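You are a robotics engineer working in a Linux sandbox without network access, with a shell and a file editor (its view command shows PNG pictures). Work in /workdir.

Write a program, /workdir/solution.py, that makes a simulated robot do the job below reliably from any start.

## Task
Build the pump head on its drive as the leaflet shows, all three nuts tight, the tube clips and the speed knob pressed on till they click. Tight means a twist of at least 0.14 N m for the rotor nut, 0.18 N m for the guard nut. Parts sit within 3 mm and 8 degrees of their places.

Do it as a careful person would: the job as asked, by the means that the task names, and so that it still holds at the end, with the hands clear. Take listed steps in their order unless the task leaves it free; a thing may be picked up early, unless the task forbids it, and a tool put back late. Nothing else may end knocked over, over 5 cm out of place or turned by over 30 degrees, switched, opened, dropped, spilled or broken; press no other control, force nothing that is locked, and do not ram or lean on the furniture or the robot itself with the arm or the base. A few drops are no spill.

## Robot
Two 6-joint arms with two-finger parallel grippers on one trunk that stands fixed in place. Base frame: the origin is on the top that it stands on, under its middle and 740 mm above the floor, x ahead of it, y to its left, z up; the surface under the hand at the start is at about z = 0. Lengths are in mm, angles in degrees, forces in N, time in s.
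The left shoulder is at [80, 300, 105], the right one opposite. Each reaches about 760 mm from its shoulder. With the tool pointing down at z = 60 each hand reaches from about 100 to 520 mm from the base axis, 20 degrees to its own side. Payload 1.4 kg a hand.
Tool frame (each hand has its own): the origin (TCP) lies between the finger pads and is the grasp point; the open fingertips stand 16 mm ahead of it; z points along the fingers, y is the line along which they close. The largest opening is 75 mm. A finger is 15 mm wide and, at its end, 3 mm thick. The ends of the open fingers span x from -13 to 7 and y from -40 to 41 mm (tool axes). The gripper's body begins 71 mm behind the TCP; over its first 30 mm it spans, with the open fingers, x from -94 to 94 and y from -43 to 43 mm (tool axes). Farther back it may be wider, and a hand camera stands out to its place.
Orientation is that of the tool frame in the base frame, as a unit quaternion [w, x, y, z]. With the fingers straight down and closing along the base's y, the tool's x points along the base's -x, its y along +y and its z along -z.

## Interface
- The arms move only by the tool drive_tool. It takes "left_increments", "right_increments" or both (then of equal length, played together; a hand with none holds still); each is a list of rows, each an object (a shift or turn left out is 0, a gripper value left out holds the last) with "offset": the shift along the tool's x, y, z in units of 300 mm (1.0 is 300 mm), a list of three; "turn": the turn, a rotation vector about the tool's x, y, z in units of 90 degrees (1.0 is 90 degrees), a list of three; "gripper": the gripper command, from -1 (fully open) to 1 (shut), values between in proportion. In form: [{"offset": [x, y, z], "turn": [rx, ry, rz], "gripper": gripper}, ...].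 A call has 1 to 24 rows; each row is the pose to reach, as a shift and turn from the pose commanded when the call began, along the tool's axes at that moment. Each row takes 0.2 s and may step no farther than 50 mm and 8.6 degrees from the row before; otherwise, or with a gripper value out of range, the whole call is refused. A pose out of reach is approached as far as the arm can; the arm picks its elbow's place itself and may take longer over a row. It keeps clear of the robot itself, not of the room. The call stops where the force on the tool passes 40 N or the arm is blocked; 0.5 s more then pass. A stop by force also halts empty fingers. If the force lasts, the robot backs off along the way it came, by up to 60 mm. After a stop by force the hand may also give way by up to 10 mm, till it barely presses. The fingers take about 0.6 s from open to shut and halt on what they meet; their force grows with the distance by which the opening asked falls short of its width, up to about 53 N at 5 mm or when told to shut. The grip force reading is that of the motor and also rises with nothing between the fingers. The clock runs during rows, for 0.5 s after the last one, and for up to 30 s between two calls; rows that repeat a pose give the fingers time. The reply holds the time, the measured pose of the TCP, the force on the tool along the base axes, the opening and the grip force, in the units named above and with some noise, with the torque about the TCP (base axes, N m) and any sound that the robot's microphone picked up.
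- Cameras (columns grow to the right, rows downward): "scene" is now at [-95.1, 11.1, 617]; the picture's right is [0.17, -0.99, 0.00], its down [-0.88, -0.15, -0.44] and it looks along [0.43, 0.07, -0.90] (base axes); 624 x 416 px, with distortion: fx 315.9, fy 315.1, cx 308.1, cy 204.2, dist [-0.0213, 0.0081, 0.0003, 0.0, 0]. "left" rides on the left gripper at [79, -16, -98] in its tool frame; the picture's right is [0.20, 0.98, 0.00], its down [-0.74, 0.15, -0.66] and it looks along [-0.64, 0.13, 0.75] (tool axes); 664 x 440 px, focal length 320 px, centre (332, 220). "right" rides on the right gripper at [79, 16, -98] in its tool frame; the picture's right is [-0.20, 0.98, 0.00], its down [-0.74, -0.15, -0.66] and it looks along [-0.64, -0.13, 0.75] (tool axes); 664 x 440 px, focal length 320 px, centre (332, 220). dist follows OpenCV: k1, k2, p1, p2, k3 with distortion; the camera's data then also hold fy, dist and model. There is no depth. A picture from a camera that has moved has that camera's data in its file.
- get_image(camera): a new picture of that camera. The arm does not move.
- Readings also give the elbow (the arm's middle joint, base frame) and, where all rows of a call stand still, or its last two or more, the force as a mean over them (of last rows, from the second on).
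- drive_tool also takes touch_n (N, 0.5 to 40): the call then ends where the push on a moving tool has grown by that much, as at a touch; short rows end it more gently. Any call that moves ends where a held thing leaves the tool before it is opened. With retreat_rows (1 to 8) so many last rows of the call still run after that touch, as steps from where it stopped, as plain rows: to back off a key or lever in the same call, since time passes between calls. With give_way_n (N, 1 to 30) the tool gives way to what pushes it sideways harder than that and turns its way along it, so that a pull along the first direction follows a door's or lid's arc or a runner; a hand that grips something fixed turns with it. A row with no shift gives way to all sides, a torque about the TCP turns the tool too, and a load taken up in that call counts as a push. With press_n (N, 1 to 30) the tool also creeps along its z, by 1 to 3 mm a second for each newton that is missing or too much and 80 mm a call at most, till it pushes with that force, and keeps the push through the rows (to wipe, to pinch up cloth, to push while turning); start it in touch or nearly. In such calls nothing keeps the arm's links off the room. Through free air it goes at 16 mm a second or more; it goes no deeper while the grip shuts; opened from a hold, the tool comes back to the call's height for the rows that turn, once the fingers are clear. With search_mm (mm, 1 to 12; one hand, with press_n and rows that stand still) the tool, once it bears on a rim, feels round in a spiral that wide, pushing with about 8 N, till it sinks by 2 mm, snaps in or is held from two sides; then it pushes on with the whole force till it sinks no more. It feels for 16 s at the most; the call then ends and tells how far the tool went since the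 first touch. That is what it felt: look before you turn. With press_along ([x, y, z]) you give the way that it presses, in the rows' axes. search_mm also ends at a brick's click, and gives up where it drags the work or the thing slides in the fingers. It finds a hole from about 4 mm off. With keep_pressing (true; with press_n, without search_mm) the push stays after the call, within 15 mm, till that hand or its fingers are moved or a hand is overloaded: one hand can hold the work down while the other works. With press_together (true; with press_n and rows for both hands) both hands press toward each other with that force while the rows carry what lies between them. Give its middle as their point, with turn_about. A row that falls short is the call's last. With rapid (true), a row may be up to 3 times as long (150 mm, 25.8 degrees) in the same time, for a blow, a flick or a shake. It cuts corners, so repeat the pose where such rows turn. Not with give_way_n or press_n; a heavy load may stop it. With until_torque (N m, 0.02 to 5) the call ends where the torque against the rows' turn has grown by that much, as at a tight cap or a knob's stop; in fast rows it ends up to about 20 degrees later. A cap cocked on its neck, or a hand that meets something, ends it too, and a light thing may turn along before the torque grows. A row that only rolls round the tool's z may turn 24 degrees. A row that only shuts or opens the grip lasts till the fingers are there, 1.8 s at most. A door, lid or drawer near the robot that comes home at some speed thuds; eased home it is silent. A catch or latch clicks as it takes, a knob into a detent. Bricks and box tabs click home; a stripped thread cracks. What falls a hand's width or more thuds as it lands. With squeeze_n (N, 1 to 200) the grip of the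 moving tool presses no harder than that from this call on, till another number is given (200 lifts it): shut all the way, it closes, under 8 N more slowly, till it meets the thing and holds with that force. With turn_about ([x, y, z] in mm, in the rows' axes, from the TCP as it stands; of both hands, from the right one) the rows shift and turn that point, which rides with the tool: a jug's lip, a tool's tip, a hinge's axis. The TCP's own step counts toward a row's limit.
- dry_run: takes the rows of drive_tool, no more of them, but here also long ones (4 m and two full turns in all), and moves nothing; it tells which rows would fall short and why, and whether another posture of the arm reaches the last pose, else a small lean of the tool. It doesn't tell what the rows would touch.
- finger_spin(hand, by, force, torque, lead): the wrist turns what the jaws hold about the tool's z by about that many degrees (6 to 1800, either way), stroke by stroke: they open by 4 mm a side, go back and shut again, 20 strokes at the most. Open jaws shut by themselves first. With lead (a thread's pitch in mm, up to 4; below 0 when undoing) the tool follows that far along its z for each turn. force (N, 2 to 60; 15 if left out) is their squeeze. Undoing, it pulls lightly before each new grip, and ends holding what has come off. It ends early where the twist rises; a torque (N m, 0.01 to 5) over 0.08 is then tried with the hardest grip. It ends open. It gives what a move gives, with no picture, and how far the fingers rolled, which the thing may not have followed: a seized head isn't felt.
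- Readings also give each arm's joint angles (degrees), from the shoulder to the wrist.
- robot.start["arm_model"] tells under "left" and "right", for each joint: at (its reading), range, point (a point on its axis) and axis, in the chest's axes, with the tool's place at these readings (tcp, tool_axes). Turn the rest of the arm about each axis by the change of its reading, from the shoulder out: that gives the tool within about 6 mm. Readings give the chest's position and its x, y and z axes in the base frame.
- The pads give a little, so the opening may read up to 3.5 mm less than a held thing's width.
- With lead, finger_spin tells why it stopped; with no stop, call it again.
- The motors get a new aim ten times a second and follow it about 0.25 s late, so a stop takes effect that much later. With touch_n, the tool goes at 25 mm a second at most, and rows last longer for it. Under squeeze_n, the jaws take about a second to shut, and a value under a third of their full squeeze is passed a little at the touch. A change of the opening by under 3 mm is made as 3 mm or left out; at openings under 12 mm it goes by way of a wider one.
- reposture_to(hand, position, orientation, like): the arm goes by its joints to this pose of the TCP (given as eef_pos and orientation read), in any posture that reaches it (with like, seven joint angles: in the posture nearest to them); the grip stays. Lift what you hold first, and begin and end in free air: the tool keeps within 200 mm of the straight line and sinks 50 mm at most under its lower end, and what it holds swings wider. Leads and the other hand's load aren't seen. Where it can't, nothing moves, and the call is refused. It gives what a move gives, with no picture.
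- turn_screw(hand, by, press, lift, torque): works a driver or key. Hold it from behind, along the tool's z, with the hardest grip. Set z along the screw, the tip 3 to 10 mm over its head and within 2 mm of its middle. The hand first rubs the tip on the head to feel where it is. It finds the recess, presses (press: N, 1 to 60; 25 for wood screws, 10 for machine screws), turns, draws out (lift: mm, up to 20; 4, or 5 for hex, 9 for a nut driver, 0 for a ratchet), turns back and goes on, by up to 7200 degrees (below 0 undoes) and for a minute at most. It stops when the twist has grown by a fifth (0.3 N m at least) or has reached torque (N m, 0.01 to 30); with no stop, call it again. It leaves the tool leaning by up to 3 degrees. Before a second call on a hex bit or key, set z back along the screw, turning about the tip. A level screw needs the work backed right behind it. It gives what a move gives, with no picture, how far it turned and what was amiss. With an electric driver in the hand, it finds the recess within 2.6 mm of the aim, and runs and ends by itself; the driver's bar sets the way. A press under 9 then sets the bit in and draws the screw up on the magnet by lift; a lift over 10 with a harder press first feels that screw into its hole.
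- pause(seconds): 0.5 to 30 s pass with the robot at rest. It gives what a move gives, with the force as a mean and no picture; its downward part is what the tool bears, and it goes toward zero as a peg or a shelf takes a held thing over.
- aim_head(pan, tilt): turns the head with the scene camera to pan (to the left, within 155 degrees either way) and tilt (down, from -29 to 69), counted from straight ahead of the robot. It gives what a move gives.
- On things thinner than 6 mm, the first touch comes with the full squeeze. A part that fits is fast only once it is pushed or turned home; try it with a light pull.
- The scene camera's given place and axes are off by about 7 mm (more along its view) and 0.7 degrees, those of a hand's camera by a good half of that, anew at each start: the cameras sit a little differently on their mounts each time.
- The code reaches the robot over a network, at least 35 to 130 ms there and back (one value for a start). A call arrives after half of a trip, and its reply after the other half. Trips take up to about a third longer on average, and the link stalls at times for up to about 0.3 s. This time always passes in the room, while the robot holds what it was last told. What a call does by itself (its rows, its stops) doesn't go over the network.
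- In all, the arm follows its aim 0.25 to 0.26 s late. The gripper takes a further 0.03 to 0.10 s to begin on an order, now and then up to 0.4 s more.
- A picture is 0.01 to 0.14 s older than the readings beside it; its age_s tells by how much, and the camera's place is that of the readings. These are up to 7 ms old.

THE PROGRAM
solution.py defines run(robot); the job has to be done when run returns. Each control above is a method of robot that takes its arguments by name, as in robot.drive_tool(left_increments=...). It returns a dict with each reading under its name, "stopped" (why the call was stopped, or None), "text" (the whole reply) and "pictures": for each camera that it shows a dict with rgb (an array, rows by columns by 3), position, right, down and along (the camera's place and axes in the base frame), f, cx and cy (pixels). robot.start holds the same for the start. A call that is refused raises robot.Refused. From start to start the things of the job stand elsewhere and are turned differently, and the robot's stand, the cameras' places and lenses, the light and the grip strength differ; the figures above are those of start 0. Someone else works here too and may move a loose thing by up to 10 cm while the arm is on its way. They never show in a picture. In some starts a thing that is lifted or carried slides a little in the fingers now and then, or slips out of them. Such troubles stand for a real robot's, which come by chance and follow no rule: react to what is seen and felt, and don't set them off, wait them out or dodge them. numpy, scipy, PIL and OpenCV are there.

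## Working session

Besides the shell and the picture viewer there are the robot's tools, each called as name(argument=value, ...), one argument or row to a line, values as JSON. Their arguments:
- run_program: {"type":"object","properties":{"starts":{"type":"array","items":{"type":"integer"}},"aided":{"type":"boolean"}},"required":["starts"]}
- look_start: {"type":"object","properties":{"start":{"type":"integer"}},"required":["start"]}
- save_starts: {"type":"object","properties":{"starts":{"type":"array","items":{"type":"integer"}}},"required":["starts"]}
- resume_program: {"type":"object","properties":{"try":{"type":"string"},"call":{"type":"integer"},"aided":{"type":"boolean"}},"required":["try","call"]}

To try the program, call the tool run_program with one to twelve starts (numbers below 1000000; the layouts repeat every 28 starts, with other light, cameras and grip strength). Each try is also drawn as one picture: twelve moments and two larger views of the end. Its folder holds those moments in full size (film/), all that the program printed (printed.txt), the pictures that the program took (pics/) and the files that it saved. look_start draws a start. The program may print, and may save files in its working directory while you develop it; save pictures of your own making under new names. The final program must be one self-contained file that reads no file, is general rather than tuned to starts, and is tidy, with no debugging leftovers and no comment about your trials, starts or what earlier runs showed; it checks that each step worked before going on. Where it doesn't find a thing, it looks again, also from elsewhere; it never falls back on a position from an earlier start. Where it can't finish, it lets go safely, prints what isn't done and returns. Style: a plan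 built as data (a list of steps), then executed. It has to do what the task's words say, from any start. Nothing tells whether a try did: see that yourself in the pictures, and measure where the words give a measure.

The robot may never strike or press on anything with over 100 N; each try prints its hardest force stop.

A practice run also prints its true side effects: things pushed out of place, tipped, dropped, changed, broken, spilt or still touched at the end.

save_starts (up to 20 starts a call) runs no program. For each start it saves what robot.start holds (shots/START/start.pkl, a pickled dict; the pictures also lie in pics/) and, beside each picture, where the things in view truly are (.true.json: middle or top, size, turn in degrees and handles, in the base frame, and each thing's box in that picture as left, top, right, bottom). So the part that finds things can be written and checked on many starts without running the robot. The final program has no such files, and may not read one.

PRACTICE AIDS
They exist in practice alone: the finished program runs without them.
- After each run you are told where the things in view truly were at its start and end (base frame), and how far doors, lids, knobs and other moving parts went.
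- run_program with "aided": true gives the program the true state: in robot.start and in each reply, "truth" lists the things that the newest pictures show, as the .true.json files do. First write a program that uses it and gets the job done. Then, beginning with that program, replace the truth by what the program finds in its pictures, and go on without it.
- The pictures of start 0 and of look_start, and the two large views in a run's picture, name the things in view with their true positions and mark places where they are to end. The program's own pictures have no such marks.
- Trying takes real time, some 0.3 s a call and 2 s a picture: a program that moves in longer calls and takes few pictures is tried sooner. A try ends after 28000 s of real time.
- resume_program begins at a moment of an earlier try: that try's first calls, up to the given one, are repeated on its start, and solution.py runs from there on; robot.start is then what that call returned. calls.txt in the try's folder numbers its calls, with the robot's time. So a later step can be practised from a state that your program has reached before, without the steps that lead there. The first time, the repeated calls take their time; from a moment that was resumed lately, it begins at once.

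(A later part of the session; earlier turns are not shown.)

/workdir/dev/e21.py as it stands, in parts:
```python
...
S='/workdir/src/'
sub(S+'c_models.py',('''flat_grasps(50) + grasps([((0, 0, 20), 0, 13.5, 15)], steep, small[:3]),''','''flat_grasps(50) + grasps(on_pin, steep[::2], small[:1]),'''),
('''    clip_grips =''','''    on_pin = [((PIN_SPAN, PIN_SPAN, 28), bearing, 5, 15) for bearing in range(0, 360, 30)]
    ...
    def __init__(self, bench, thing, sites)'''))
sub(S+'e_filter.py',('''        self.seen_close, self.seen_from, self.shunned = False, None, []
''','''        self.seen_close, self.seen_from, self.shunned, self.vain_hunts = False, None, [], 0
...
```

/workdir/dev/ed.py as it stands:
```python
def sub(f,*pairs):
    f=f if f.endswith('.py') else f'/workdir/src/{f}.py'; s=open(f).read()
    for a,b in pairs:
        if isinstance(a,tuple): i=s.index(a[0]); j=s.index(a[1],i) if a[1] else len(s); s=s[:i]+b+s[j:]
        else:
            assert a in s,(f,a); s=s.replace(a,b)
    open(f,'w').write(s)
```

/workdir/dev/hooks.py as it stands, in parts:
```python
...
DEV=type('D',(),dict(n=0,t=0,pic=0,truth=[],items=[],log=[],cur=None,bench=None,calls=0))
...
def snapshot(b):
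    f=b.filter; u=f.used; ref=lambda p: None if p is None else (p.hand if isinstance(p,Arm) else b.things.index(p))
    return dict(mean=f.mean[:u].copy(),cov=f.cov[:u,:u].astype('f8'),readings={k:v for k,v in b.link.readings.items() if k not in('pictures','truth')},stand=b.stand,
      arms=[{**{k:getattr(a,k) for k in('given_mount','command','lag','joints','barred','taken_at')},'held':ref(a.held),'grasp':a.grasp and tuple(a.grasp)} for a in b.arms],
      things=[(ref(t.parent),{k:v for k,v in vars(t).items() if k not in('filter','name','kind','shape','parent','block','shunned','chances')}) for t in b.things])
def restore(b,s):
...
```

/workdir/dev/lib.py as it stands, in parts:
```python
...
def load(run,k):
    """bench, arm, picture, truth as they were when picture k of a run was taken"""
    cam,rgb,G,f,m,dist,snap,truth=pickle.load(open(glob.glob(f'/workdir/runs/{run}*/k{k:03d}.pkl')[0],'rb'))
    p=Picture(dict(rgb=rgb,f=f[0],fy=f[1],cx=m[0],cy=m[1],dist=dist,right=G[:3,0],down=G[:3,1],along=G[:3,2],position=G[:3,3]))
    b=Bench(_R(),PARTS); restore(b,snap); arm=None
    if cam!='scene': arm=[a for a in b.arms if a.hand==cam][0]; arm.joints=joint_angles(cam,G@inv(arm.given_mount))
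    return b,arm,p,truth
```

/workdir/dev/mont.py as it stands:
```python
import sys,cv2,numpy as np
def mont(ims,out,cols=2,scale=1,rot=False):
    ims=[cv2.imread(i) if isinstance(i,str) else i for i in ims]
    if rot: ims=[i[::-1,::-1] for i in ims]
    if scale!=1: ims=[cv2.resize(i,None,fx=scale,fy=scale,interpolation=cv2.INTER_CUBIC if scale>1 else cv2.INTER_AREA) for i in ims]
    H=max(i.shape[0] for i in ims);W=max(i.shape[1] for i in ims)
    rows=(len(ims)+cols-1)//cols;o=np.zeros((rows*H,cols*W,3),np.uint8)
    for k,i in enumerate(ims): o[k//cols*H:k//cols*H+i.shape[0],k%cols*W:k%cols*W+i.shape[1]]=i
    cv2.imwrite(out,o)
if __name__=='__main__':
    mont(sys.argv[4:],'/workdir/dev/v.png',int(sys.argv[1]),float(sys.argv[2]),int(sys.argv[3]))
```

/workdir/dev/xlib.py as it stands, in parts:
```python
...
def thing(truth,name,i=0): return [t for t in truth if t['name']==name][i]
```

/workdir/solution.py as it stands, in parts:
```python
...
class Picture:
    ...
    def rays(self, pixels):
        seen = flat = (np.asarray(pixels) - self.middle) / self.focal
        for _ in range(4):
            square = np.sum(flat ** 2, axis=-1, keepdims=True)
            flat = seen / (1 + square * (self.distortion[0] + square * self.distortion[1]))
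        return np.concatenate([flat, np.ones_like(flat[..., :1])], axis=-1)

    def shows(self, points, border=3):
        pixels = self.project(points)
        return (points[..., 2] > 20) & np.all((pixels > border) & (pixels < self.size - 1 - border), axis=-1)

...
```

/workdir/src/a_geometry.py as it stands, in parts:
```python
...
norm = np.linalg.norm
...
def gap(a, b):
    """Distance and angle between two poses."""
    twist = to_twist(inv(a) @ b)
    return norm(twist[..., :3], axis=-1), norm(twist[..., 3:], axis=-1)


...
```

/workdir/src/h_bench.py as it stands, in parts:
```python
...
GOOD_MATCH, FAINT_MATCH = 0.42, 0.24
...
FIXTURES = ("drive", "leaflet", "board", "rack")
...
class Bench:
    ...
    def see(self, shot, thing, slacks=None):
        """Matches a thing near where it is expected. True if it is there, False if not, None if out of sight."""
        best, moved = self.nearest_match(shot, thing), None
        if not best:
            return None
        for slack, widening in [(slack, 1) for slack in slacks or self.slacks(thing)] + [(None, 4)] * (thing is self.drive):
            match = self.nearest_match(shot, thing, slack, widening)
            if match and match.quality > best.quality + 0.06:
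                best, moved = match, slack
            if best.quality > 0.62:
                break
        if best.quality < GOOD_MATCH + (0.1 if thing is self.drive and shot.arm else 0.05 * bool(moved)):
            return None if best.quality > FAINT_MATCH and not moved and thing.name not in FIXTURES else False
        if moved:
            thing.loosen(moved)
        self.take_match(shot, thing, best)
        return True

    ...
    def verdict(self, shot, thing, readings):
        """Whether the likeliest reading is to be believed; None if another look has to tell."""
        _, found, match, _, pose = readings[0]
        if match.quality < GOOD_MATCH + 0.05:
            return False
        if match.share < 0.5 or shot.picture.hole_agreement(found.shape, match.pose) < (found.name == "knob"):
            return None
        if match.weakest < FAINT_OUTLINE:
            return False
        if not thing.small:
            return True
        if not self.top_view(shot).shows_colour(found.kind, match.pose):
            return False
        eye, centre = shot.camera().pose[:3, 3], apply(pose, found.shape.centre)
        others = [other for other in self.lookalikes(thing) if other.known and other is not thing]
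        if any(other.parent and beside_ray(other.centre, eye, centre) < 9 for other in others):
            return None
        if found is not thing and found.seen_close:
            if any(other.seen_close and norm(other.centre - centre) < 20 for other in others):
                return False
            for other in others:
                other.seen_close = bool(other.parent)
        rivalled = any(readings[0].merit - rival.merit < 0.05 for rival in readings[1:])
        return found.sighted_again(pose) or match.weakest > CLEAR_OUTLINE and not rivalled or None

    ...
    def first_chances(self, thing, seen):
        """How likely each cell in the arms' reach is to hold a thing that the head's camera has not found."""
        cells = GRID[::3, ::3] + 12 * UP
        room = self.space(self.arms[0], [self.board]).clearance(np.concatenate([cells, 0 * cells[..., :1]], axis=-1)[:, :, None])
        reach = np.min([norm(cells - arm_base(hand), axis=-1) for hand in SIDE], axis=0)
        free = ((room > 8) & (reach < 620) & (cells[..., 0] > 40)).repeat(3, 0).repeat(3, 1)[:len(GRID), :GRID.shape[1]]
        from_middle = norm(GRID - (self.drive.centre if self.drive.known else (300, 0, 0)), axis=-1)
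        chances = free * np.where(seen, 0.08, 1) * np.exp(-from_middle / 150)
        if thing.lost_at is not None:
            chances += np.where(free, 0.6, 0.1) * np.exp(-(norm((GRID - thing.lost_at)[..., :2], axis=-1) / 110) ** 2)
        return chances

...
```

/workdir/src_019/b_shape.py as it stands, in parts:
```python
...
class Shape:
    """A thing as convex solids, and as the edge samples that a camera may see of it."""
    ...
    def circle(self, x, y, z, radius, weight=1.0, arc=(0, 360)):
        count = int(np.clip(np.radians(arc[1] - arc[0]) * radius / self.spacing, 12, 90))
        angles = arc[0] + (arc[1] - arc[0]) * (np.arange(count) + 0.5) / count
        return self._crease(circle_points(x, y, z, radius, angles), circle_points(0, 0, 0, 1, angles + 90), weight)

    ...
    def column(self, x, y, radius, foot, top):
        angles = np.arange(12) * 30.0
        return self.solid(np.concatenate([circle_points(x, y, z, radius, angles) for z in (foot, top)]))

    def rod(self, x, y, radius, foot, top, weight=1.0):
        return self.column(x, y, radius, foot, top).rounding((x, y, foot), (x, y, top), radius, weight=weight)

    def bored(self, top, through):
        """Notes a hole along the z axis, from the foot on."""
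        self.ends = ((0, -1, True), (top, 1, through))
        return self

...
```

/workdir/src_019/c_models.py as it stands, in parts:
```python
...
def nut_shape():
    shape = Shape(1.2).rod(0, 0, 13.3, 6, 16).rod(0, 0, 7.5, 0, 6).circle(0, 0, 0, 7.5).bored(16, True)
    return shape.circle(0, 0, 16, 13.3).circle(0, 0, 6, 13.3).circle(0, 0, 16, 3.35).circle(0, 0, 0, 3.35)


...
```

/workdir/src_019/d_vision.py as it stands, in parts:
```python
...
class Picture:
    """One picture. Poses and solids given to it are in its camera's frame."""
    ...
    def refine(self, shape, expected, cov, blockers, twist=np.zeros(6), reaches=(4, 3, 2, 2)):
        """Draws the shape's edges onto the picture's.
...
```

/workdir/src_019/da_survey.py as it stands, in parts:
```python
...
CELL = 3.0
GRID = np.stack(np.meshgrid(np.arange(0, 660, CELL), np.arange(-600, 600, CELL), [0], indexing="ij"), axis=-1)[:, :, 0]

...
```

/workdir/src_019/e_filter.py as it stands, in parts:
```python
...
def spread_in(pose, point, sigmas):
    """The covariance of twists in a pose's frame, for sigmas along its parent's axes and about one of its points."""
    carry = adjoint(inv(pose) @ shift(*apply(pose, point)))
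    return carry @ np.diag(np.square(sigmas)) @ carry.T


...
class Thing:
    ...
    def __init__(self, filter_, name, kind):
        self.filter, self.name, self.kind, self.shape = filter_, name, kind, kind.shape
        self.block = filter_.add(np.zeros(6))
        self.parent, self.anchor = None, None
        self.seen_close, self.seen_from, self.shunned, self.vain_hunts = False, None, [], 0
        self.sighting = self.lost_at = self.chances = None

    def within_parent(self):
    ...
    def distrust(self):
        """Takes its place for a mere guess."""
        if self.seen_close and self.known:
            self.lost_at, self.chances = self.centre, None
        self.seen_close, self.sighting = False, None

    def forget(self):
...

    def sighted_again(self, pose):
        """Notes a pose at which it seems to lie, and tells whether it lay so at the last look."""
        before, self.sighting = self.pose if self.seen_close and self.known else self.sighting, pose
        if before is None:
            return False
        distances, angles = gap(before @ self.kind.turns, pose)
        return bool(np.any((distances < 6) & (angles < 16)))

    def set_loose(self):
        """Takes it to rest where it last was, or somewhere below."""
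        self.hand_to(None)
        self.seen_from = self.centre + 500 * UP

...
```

```bash
cd /workdir/dev; cat > t_nutfit2.py <<'E'
from lib import *
cases=pickle.load(open('nutcases.pkl','rb'))
up=[c for c in cases if c[5]<15][::3]; tip=[c for c in cases if c[5]>=15]
def pic(c):
    return Picture(dict(rgb=c[0],f=c[1][0],fy=c[1][1],cx=c[2][0],cy=c[2][1],right=(1,0,0),down=(0,1,0),along=(0,0,1),position=(0,0,0)))
P={id(c):pic(c) for c in up+tip}
def mk(R=13.3,z0=6,z1=16,r=7.5,c0=0,rh=3.35,rb=3.35,rt=13.3,ru=13.3,rc=7.5,wj=0.,wb=1.,zb=0,wu=1.):
    s=Shape(1.2).rod(0,0,R,z0,z1).rod(0,0,r,c0,z0).circle(0,0,c0,rc)
    s.circle(0,0,z1,rt).circle(0,0,z0,ru,wu).circle(0,0,z1,rh).circle(0,0,c0+zb,rb,wb)
    if wj: s.circle(0,0,z0-.3,r+.1,wj)
    return s
def score(**k):
    s=mk(**k); out=[]
    for grp in (up,tip):
        q=[P[id(c)].refine(s,c[3],spread_in(c[3],s.centre,(1,1,2,3,3,3)),c[4]).quality for c in grp]; out.append(np.mean(q))
    return np.array(out)
np.set_printoptions(precision=3)
print('base',score())
for name,vals in dict(z0=(5,5.5,6.5),r=(7,8,8.5),rc=(6.5,7,8),c0=(-.5,.5,1),rb=(2.5,2.9,3.8),rh=(2.9,3.7),wj=(.6,),ru=(12.9,13.6),rt=(12.9,13.6),R=(13,13.6),wb=(.4,),wu=(.6,)).items():
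    print(name,[(v,score(**{name:v})) for v in vals])
print(score(r=8,rc=8),score(r=8,rc=7.5,c0=.5),score(r=8,rc=8,c0=.5))
E
time python t_nutfit2.py | sed 's/array//g'
```

```text
base [0.801 0.65 ]
z0 [(5, ([0.793, 0.649])), (5.5, ([0.804, 0.672])), (6.5, ([0.773, 0.608]))]
r [(7, ([0.801, 0.646])), (8, ([0.801, 0.655])), (8.5, ([0.81, 0.66]))]
rc [(6.5, ([0.81 , 0.657])), (7, ([0.805, 0.658])), (8, ([0.796, 0.644]))]
c0 [(-0.5, ([0.797, 0.629])), (0.5, ([0.805, 0.68 ])), (1, ([0.805, 0.682]))]
rb [(2.5, ([0.801, 0.651])), (2.9, ([0.801, 0.649])), (3.8, ([0.801, 0.658]))]
rh [(2.9, ([0.783, 0.652])), (3.7, ([0.774, 0.64 ]))]
wj [(0.6, ([0.801, 0.64 ]))]
ru [(12.9, ([0.771, 0.636])), (13.6, ([0.792, 0.639]))]
rt [(12.9, ([0.797, 0.646])), (13.6, ([0.772, 0.631]))]
R [(13, ([0.777, 0.628])), (13.6, ([0.796, 0.642]))]
wb [(0.4, ([0.801, 0.66 ]))]
wu [(0.6, ([0.805, 0.652]))]
[0.796 0.649] [0.805 0.686] [0.802 0.687]
real	0m8.015s
user	0m7.843s
sys	0m0.356s
```

```bash
cd /workdir/dev; python - <<'E'
s=open('t_nutfit2.py').read()
s=s[:s.index('def mk')]+'''
def mk(R=13.3,z0=5.6,r=8,c0=.8,rc=7,w1=.6,w0=.5,rb=3.35,wb=.5,wu=1.,cz=0.):
    s=Shape(1.2).rod(0,0,R,z0,16).rod(0,0,r,c0,z0).column(0,0,rc,cz,c0)
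    s.circle(0,0,16,13.3).circle(0,0,z0,13.3,wu).circle(0,0,16,3.35).circle(0,0,cz,rb,wb)
    if w1: s.circle(0,0,c0,r,w1)
    if w0: s.circle(0,0,cz,rc,w0)
    return s
'''+s[s.index('def score'):s.index("print('base'")]+'''
print('base',score())
for name,vals in dict(z0=(5.3,5.8),r=(7.6,8.4),rc=(5.5,6.5),c0=(.5,1.2,1.6),rb=(2.9,3.8,4.2),w1=(0,1),w0=(0,1),wb=(0.01,1),cz=(.5,)).items():
    print(name,[(v,score(**{name:v})) for v in vals])
'''
open('t_nutfit3.py','w').write(s)
E
python t_nutfit3.py | sed 's/array//g'; grep -h -o '"name": "guard nut"[^}]*' ../shots/0/pics/*scene.true.json | head -1
```

```text
base [0.807 0.688]
z0 [(5.3, ([0.804, 0.668])), (5.8, ([0.807, 0.693]))]
r [(7.6, ([0.807, 0.679])), (8.4, ([0.806, 0.68 ]))]
rc [(5.5, ([0.809, 0.684])), (6.5, ([0.808, 0.683]))]
c0 [(0.5, ([0.807, 0.692])), (1.2, ([0.807, 0.678])), (1.6, ([0.808, 0.666]))]
rb [(2.9, ([0.807, 0.688])), (3.8, ([0.807, 0.692])), (4.2, ([0.807, 0.693]))]
w1 [(0, ([0.809, 0.702])), (1, ([0.806, 0.682]))]
w0 [(0, ([0.809, 0.708])), (1, ([0.806, 0.673]))]
wb [(0.01, ([0.807, 0.699])), (1, ([0.807, 0.678]))]
cz [(0.5, ([0.808, 0.688]))]
"name": "guard nut", "centre": [206.0, -164.0, 8.0], "size": [27.0, 27.0, 16.0], "yaw": 5.0, "tilt": 0, "foot_top_z": [0.0, 16.0], "box": [407, 210, 421, 223]
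```

```bash
cd /workdir/dev; cp -r ../src ../src_020; cat > e41.py <<'E'
from ed import sub
sub('c_models',('''    shape = Shape(1.2).rod(0, 0, 13.3, 6, 16).rod(0, 0, 7.5, 0, 6).circle(0, 0, 0, 7.5).bored(16, True)
    return shape.circle(0, 0, 16, 13.3).circle(0, 0, 6, 13.3).circle(0, 0, 16, 3.35).circle(0, 0, 0, 3.35)
''','''    shape = Shape(1.2).rod(0, 0, 13.3, 5.8, 16).rod(0, 0, 7.9, 0.6, 5.8).column(0, 0, 7, 0, 0.6).bored(16, True)
    shape.circle(0, 0, 0.6, 7.8, 0.8).circle(0, 0, 0, 3.8, 0.5)
    return shape.circle(0, 0, 16, 13.3).circle(0, 0, 5.8, 13.3).circle(0, 0, 16, 3.35)
'''))
sub('e_filter',('''        self.sighting = self.lost_at = self.chances = None
''','''        self.sightings, self.lost_at, self.chances = [], None, None
'''),('''        self.seen_close, self.sighting = False, None
''','''        self.seen_close = False
'''),(('    def sighted_again','    def set_loose'),'''    def sighted_again(self, eye, pose):
        """Notes a pose at which it seems to lie, and tells whether it was seen to lie so from elsewhere."""
        earlier = [before for place, before in self.sightings if norm(place - eye) > 50]
        if self.seen_close and self.known:
            earlier.append(self.pose)
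        self.sightings.append((eye, pose))
        gaps = [gap(before @ self.kind.turns, pose) for before in earlier]
        return any(np.any((distances < 6) & (angles < 16)) for distances, angles in gaps)

'''))
sub('h_bench',('found.sighted_again(pose)','found.sighted_again(eye, pose)'),
('''            return None if best.quality > FAINT_MATCH and not moved and thing.name not in FIXTURES else False
''','''            excused = best.share < 0.3 or not moved and thing.name not in FIXTURES
            return None if best.quality > FAINT_MATCH and excused else False
'''),('reach < 620','reach < 680'))
sub('da_survey',('np.arange(0, 660, CELL)','np.arange(0, 720, CELL)'))
E
python e41.py; grep -n "sighting" *.py | head; sed -i "s/'shunned','chances')/'shunned','chances','sightings')/" hooks.py; cat t_sv2.py t_id3.py
```

```text
e20.py:55:''','''        self.sighting = self.lost_at = self.chances = None
e20.py:61:        self.seen_close, self.sighting = False, None
e20.py:69:        before, self.sighting = self.pose if self.seen_close and self.known else self.sighting, pose
e41.py:8:sub('e_filter',('''        self.sighting = self.lost_at = self.chances = None
e41.py:9:''','''        self.sightings, self.lost_at, self.chances = [], None, None
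e41.py:10:'''),('''        self.seen_close, self.sighting = False, None
e41.py:14:        earlier = [before for place, before in self.sightings if norm(place - eye) > 50]
e41.py:17:        self.sightings.append((eye, pose))
t_id3.py:12:        for x in b.things: x.sighting=None; x.vain_hunts=0
t_ld.py:37:            t.sighting=None
from lib import *
from t_sv import judge
import re,lib
lib.note=lambda *a:None
if len(sys.argv)>2: exec(open(sys.argv[2]).read(),vars(lib))
bad=miss=0
for f in sorted(glob.glob('/workdir/runs/01[56]*/notes.txt'))[int(sys.argv[1])::2]:
    run=f.split('/')[-2]
    ks=[int(m.group(1)) for l in open(f) if (m:=re.match(r"\[\d+ t\d+ p(\d+)\]\s+search",l))]
    k=[k for k in ks if k>8][0]
    b,arm,p,T=load(run,k)
    if arm: continue
    shot=Shot(p,lambda: Estimate.exact(p.given_pose)@b.filter.twist(b.head_mount),None)
    for t in b.placed():
        if t.name in FIXTURES: b.see(shot,t)
        else: t.forget()
    b.search(shot); s=re.sub(r'(leaflet|rack|board)(\([^)]*\)|:-) ?','',judge(b,T)); print(run[-3:],int(run[-3:])%28,s)
    miss+=s.count(':-'); bad+=len(re.findall(r'[A-Z0-9]:\d',s))
print('bad',bad,'miss',miss)
from lib import *
import re,lib,collections
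lib.note=lambda *a:None
C=collections.Counter()
for f in sorted(glob.glob('/workdir/runs/018*/notes.txt'))[int(sys.argv[1])::2]:
    run=f.split('/')[-2]; done=set()
    for l in open(f):
        m=re.match(r"\[\d+ t\d+ p(\d+)\]\s+identify (.*?) (True|False|None) ",l)
        if not m or m.group(1) in done: continue
        k,name=int(m.group(1)),m.group(2); done.add(m.group(1))
        b,arm,p,T=load(run,k)
        for x in b.things: x.sighting=None; x.vain_hunts=0
        t=b.named(name)
        if not t.known: continue
        shot=Shot(p,arm.camera,arm); b.see_fixtures(shot)
        r=b.identify(shot,t,7); C[m.group(3),str(r)]+=1
        if str(r)!=m.group(3): print(run[-3:],k,name,m.group(3),'->',r,end='; ')
print(); print(C)
```

```bash
cd /workdir; cat > build.sh <<'E'
#!/bin/bash
# build.sh [tail.py]: with a tail, a development build; without, the clean one
cd /workdir
if [ -n "$1" ]; then cat src/*.py dev/hooks.py dev/base.py $1 > solution.py
else cat src/*.py | grep -v '^ *\(note\|checkpoint\)(.*)$' > solution.py; python dev/lint.py; fi
python -c "import ast;ast.parse(open('solution.py').read())" && wc -l solution.py
E
cat > dev/lint.py <<'E'
import ast,builtins,collections,re
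src=open('/workdir/solution.py').read(); T=ast.parse(src)
loads=collections.Counter(n.id for n in ast.walk(T) if isinstance(n,ast.Name) and isinstance(n.ctx,ast.Load))
attrs=collections.Counter(n.attr for n in ast.walk(T) if isinstance(n,ast.Attribute) and isinstance(n.ctx,ast.Load))
stores={n.id for n in ast.walk(T) if isinstance(n,ast.Name) and isinstance(n.ctx,ast.Store)}|{a.arg for a in ast.walk(T) if isinstance(a,ast.arg)}
defs={n.name for n in ast.walk(T) if isinstance(n,(ast.FunctionDef,ast.ClassDef))}
imps={(a.asname or a.name) for n in ast.walk(T) if isinstance(n,(ast.Import,ast.ImportFrom)) for a in n.names}
exc={n.name for n in ast.walk(T) if isinstance(n,ast.ExceptHandler)}
print('undefined',[k for k in loads if k not in stores|defs|imps|exc and not hasattr(builtins,k)])
print('unused defs',[k for k in defs|imps if not loads[k] and not attrs[k] and not k.startswith('__') and k!='run'])
top={n.id for s in T.body if isinstance(s,ast.Assign) for n in ast.walk(s) if isinstance(n,ast.Name) and isinstance(n.ctx,ast.Store)}
print('unused globals',[k for k in top if not loads[k]])
print('unused attrs',{n.attr for n in ast.walk(T) if isinstance(n,ast.Attribute) and isinstance(n.ctx,ast.Store) and not attrs[n.attr]})
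for f in ast.walk(T):
    if isinstance(f,ast.FunctionDef):
        L={n.id for n in ast.walk(f) if isinstance(n,ast.Name) and isinstance(n.ctx,ast.Load)}
        S={n.id for n in ast.walk(f) if isinstance(n,ast.Name) and isinstance(n.ctx,ast.Store)}|{a.arg for a in f.args.args}
        if S-L-{'_','self','cls'}: print('unused in',f.name,S-L-{'_','self','cls'})
print('long',[i+1 for i,l in enumerate(src.split('\n')) if len(l)>140],'words',re.findall(r'\b(?:note|checkpoint|DEV|traceback|open)\(',src))
E
./build.sh; cd dev; (python t_sv2.py 0 | tail -1) & (python t_sv2.py 1 | tail -1); wait; ls ../runs
```

```text
undefined []
unused defs ['rays']
unused globals []
unused attrs set()
long [730, 1264, 2475] words []
2703 solution.py
bad 5 miss 3
bad 2 miss 1
016_start168
016_start171
016_start173
016_start175
016_start176
016_start179
016_start180
016_start181
016_start185
016_start186
016_start187
016_start189
018_start168
018_start171
018_start176
018_start189
018_start198
018_start202
018_start205
018_start206
018_start210
018_start216
018_start219
018_start222
019_start189
019_start225
019_start227
019_start228
019_start239
019_start240
019_start241
019_start245
019_start246
019_start248
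019_start249
019_start251
020_start308
020_start309
020_start310
020_start313
020_start314
020_start315
020_start319
020_start320
020_start321
020_start326
020_start327
020_start333
```

```bash
cd /workdir/dev; (python t_sv2.py 0 > a0.txt) & (python t_sv2.py 1 > a1.txt); wait; mv ../src ../src_new; mv ../src_020 ../src; (python t_sv2.py 0 > b0.txt) & (python t_sv2.py 1 > b1.txt); wait; mv ../src ../src_020; mv ../src_new ../src; cat a0.txt a1.txt; echo; cat b0.txt b1.txt; df -h /workdir | tail -1; du -sh ../runs
```

```text
168 0 roller4:-
173 5 
176 8 knob:-
180 12 ROLLER3:260,-410y0 ROLLER4:439,-386y0 ROTORNUT:369,-380y0
185 17 REDCLIP:133,-154y0 GUARDNUT2:375,-256y0
187 19 roller4:-
bad 5 miss 3
171 3 
175 7 
179 11 
181 13 REDCLIP:569,-317y0 KNOB:382,-187y0
186 18 
189 21 blueclip:-
bad 2 miss 1

168 0 roller4:-
173 5 
176 8 knob:-
180 12 ROLLER3:260,-410y0 ROLLER4:439,-386y0 ROTORNUT:369,-380y0
185 17 REDCLIP:133,-154y0 GUARDNUT2:375,-256y0
187 19 roller4:-
bad 5 miss 3
171 3 knob:-
175 7 blueclip:-
179 11 
181 13 REDCLIP:569,-317y0 KNOB:382,-187y0
186 18 
189 21 blueclip:-
bad 2 miss 3
/dev/vda        252G   20G   62G  25% /
19G	../runs
```

```bash
cd /workdir/dev; cat > e42.py <<'E'
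from ed import sub
sub('d_vision',(('    def rays(','    def shows('),''))
E
python e42.py; cd ..; ./build.sh; cp solution.py clean_021.py
```

```text
undefined []
unused defs []
unused globals []
unused attrs set()
long [723, 1257, 2468] words []
2696 solution.py
```

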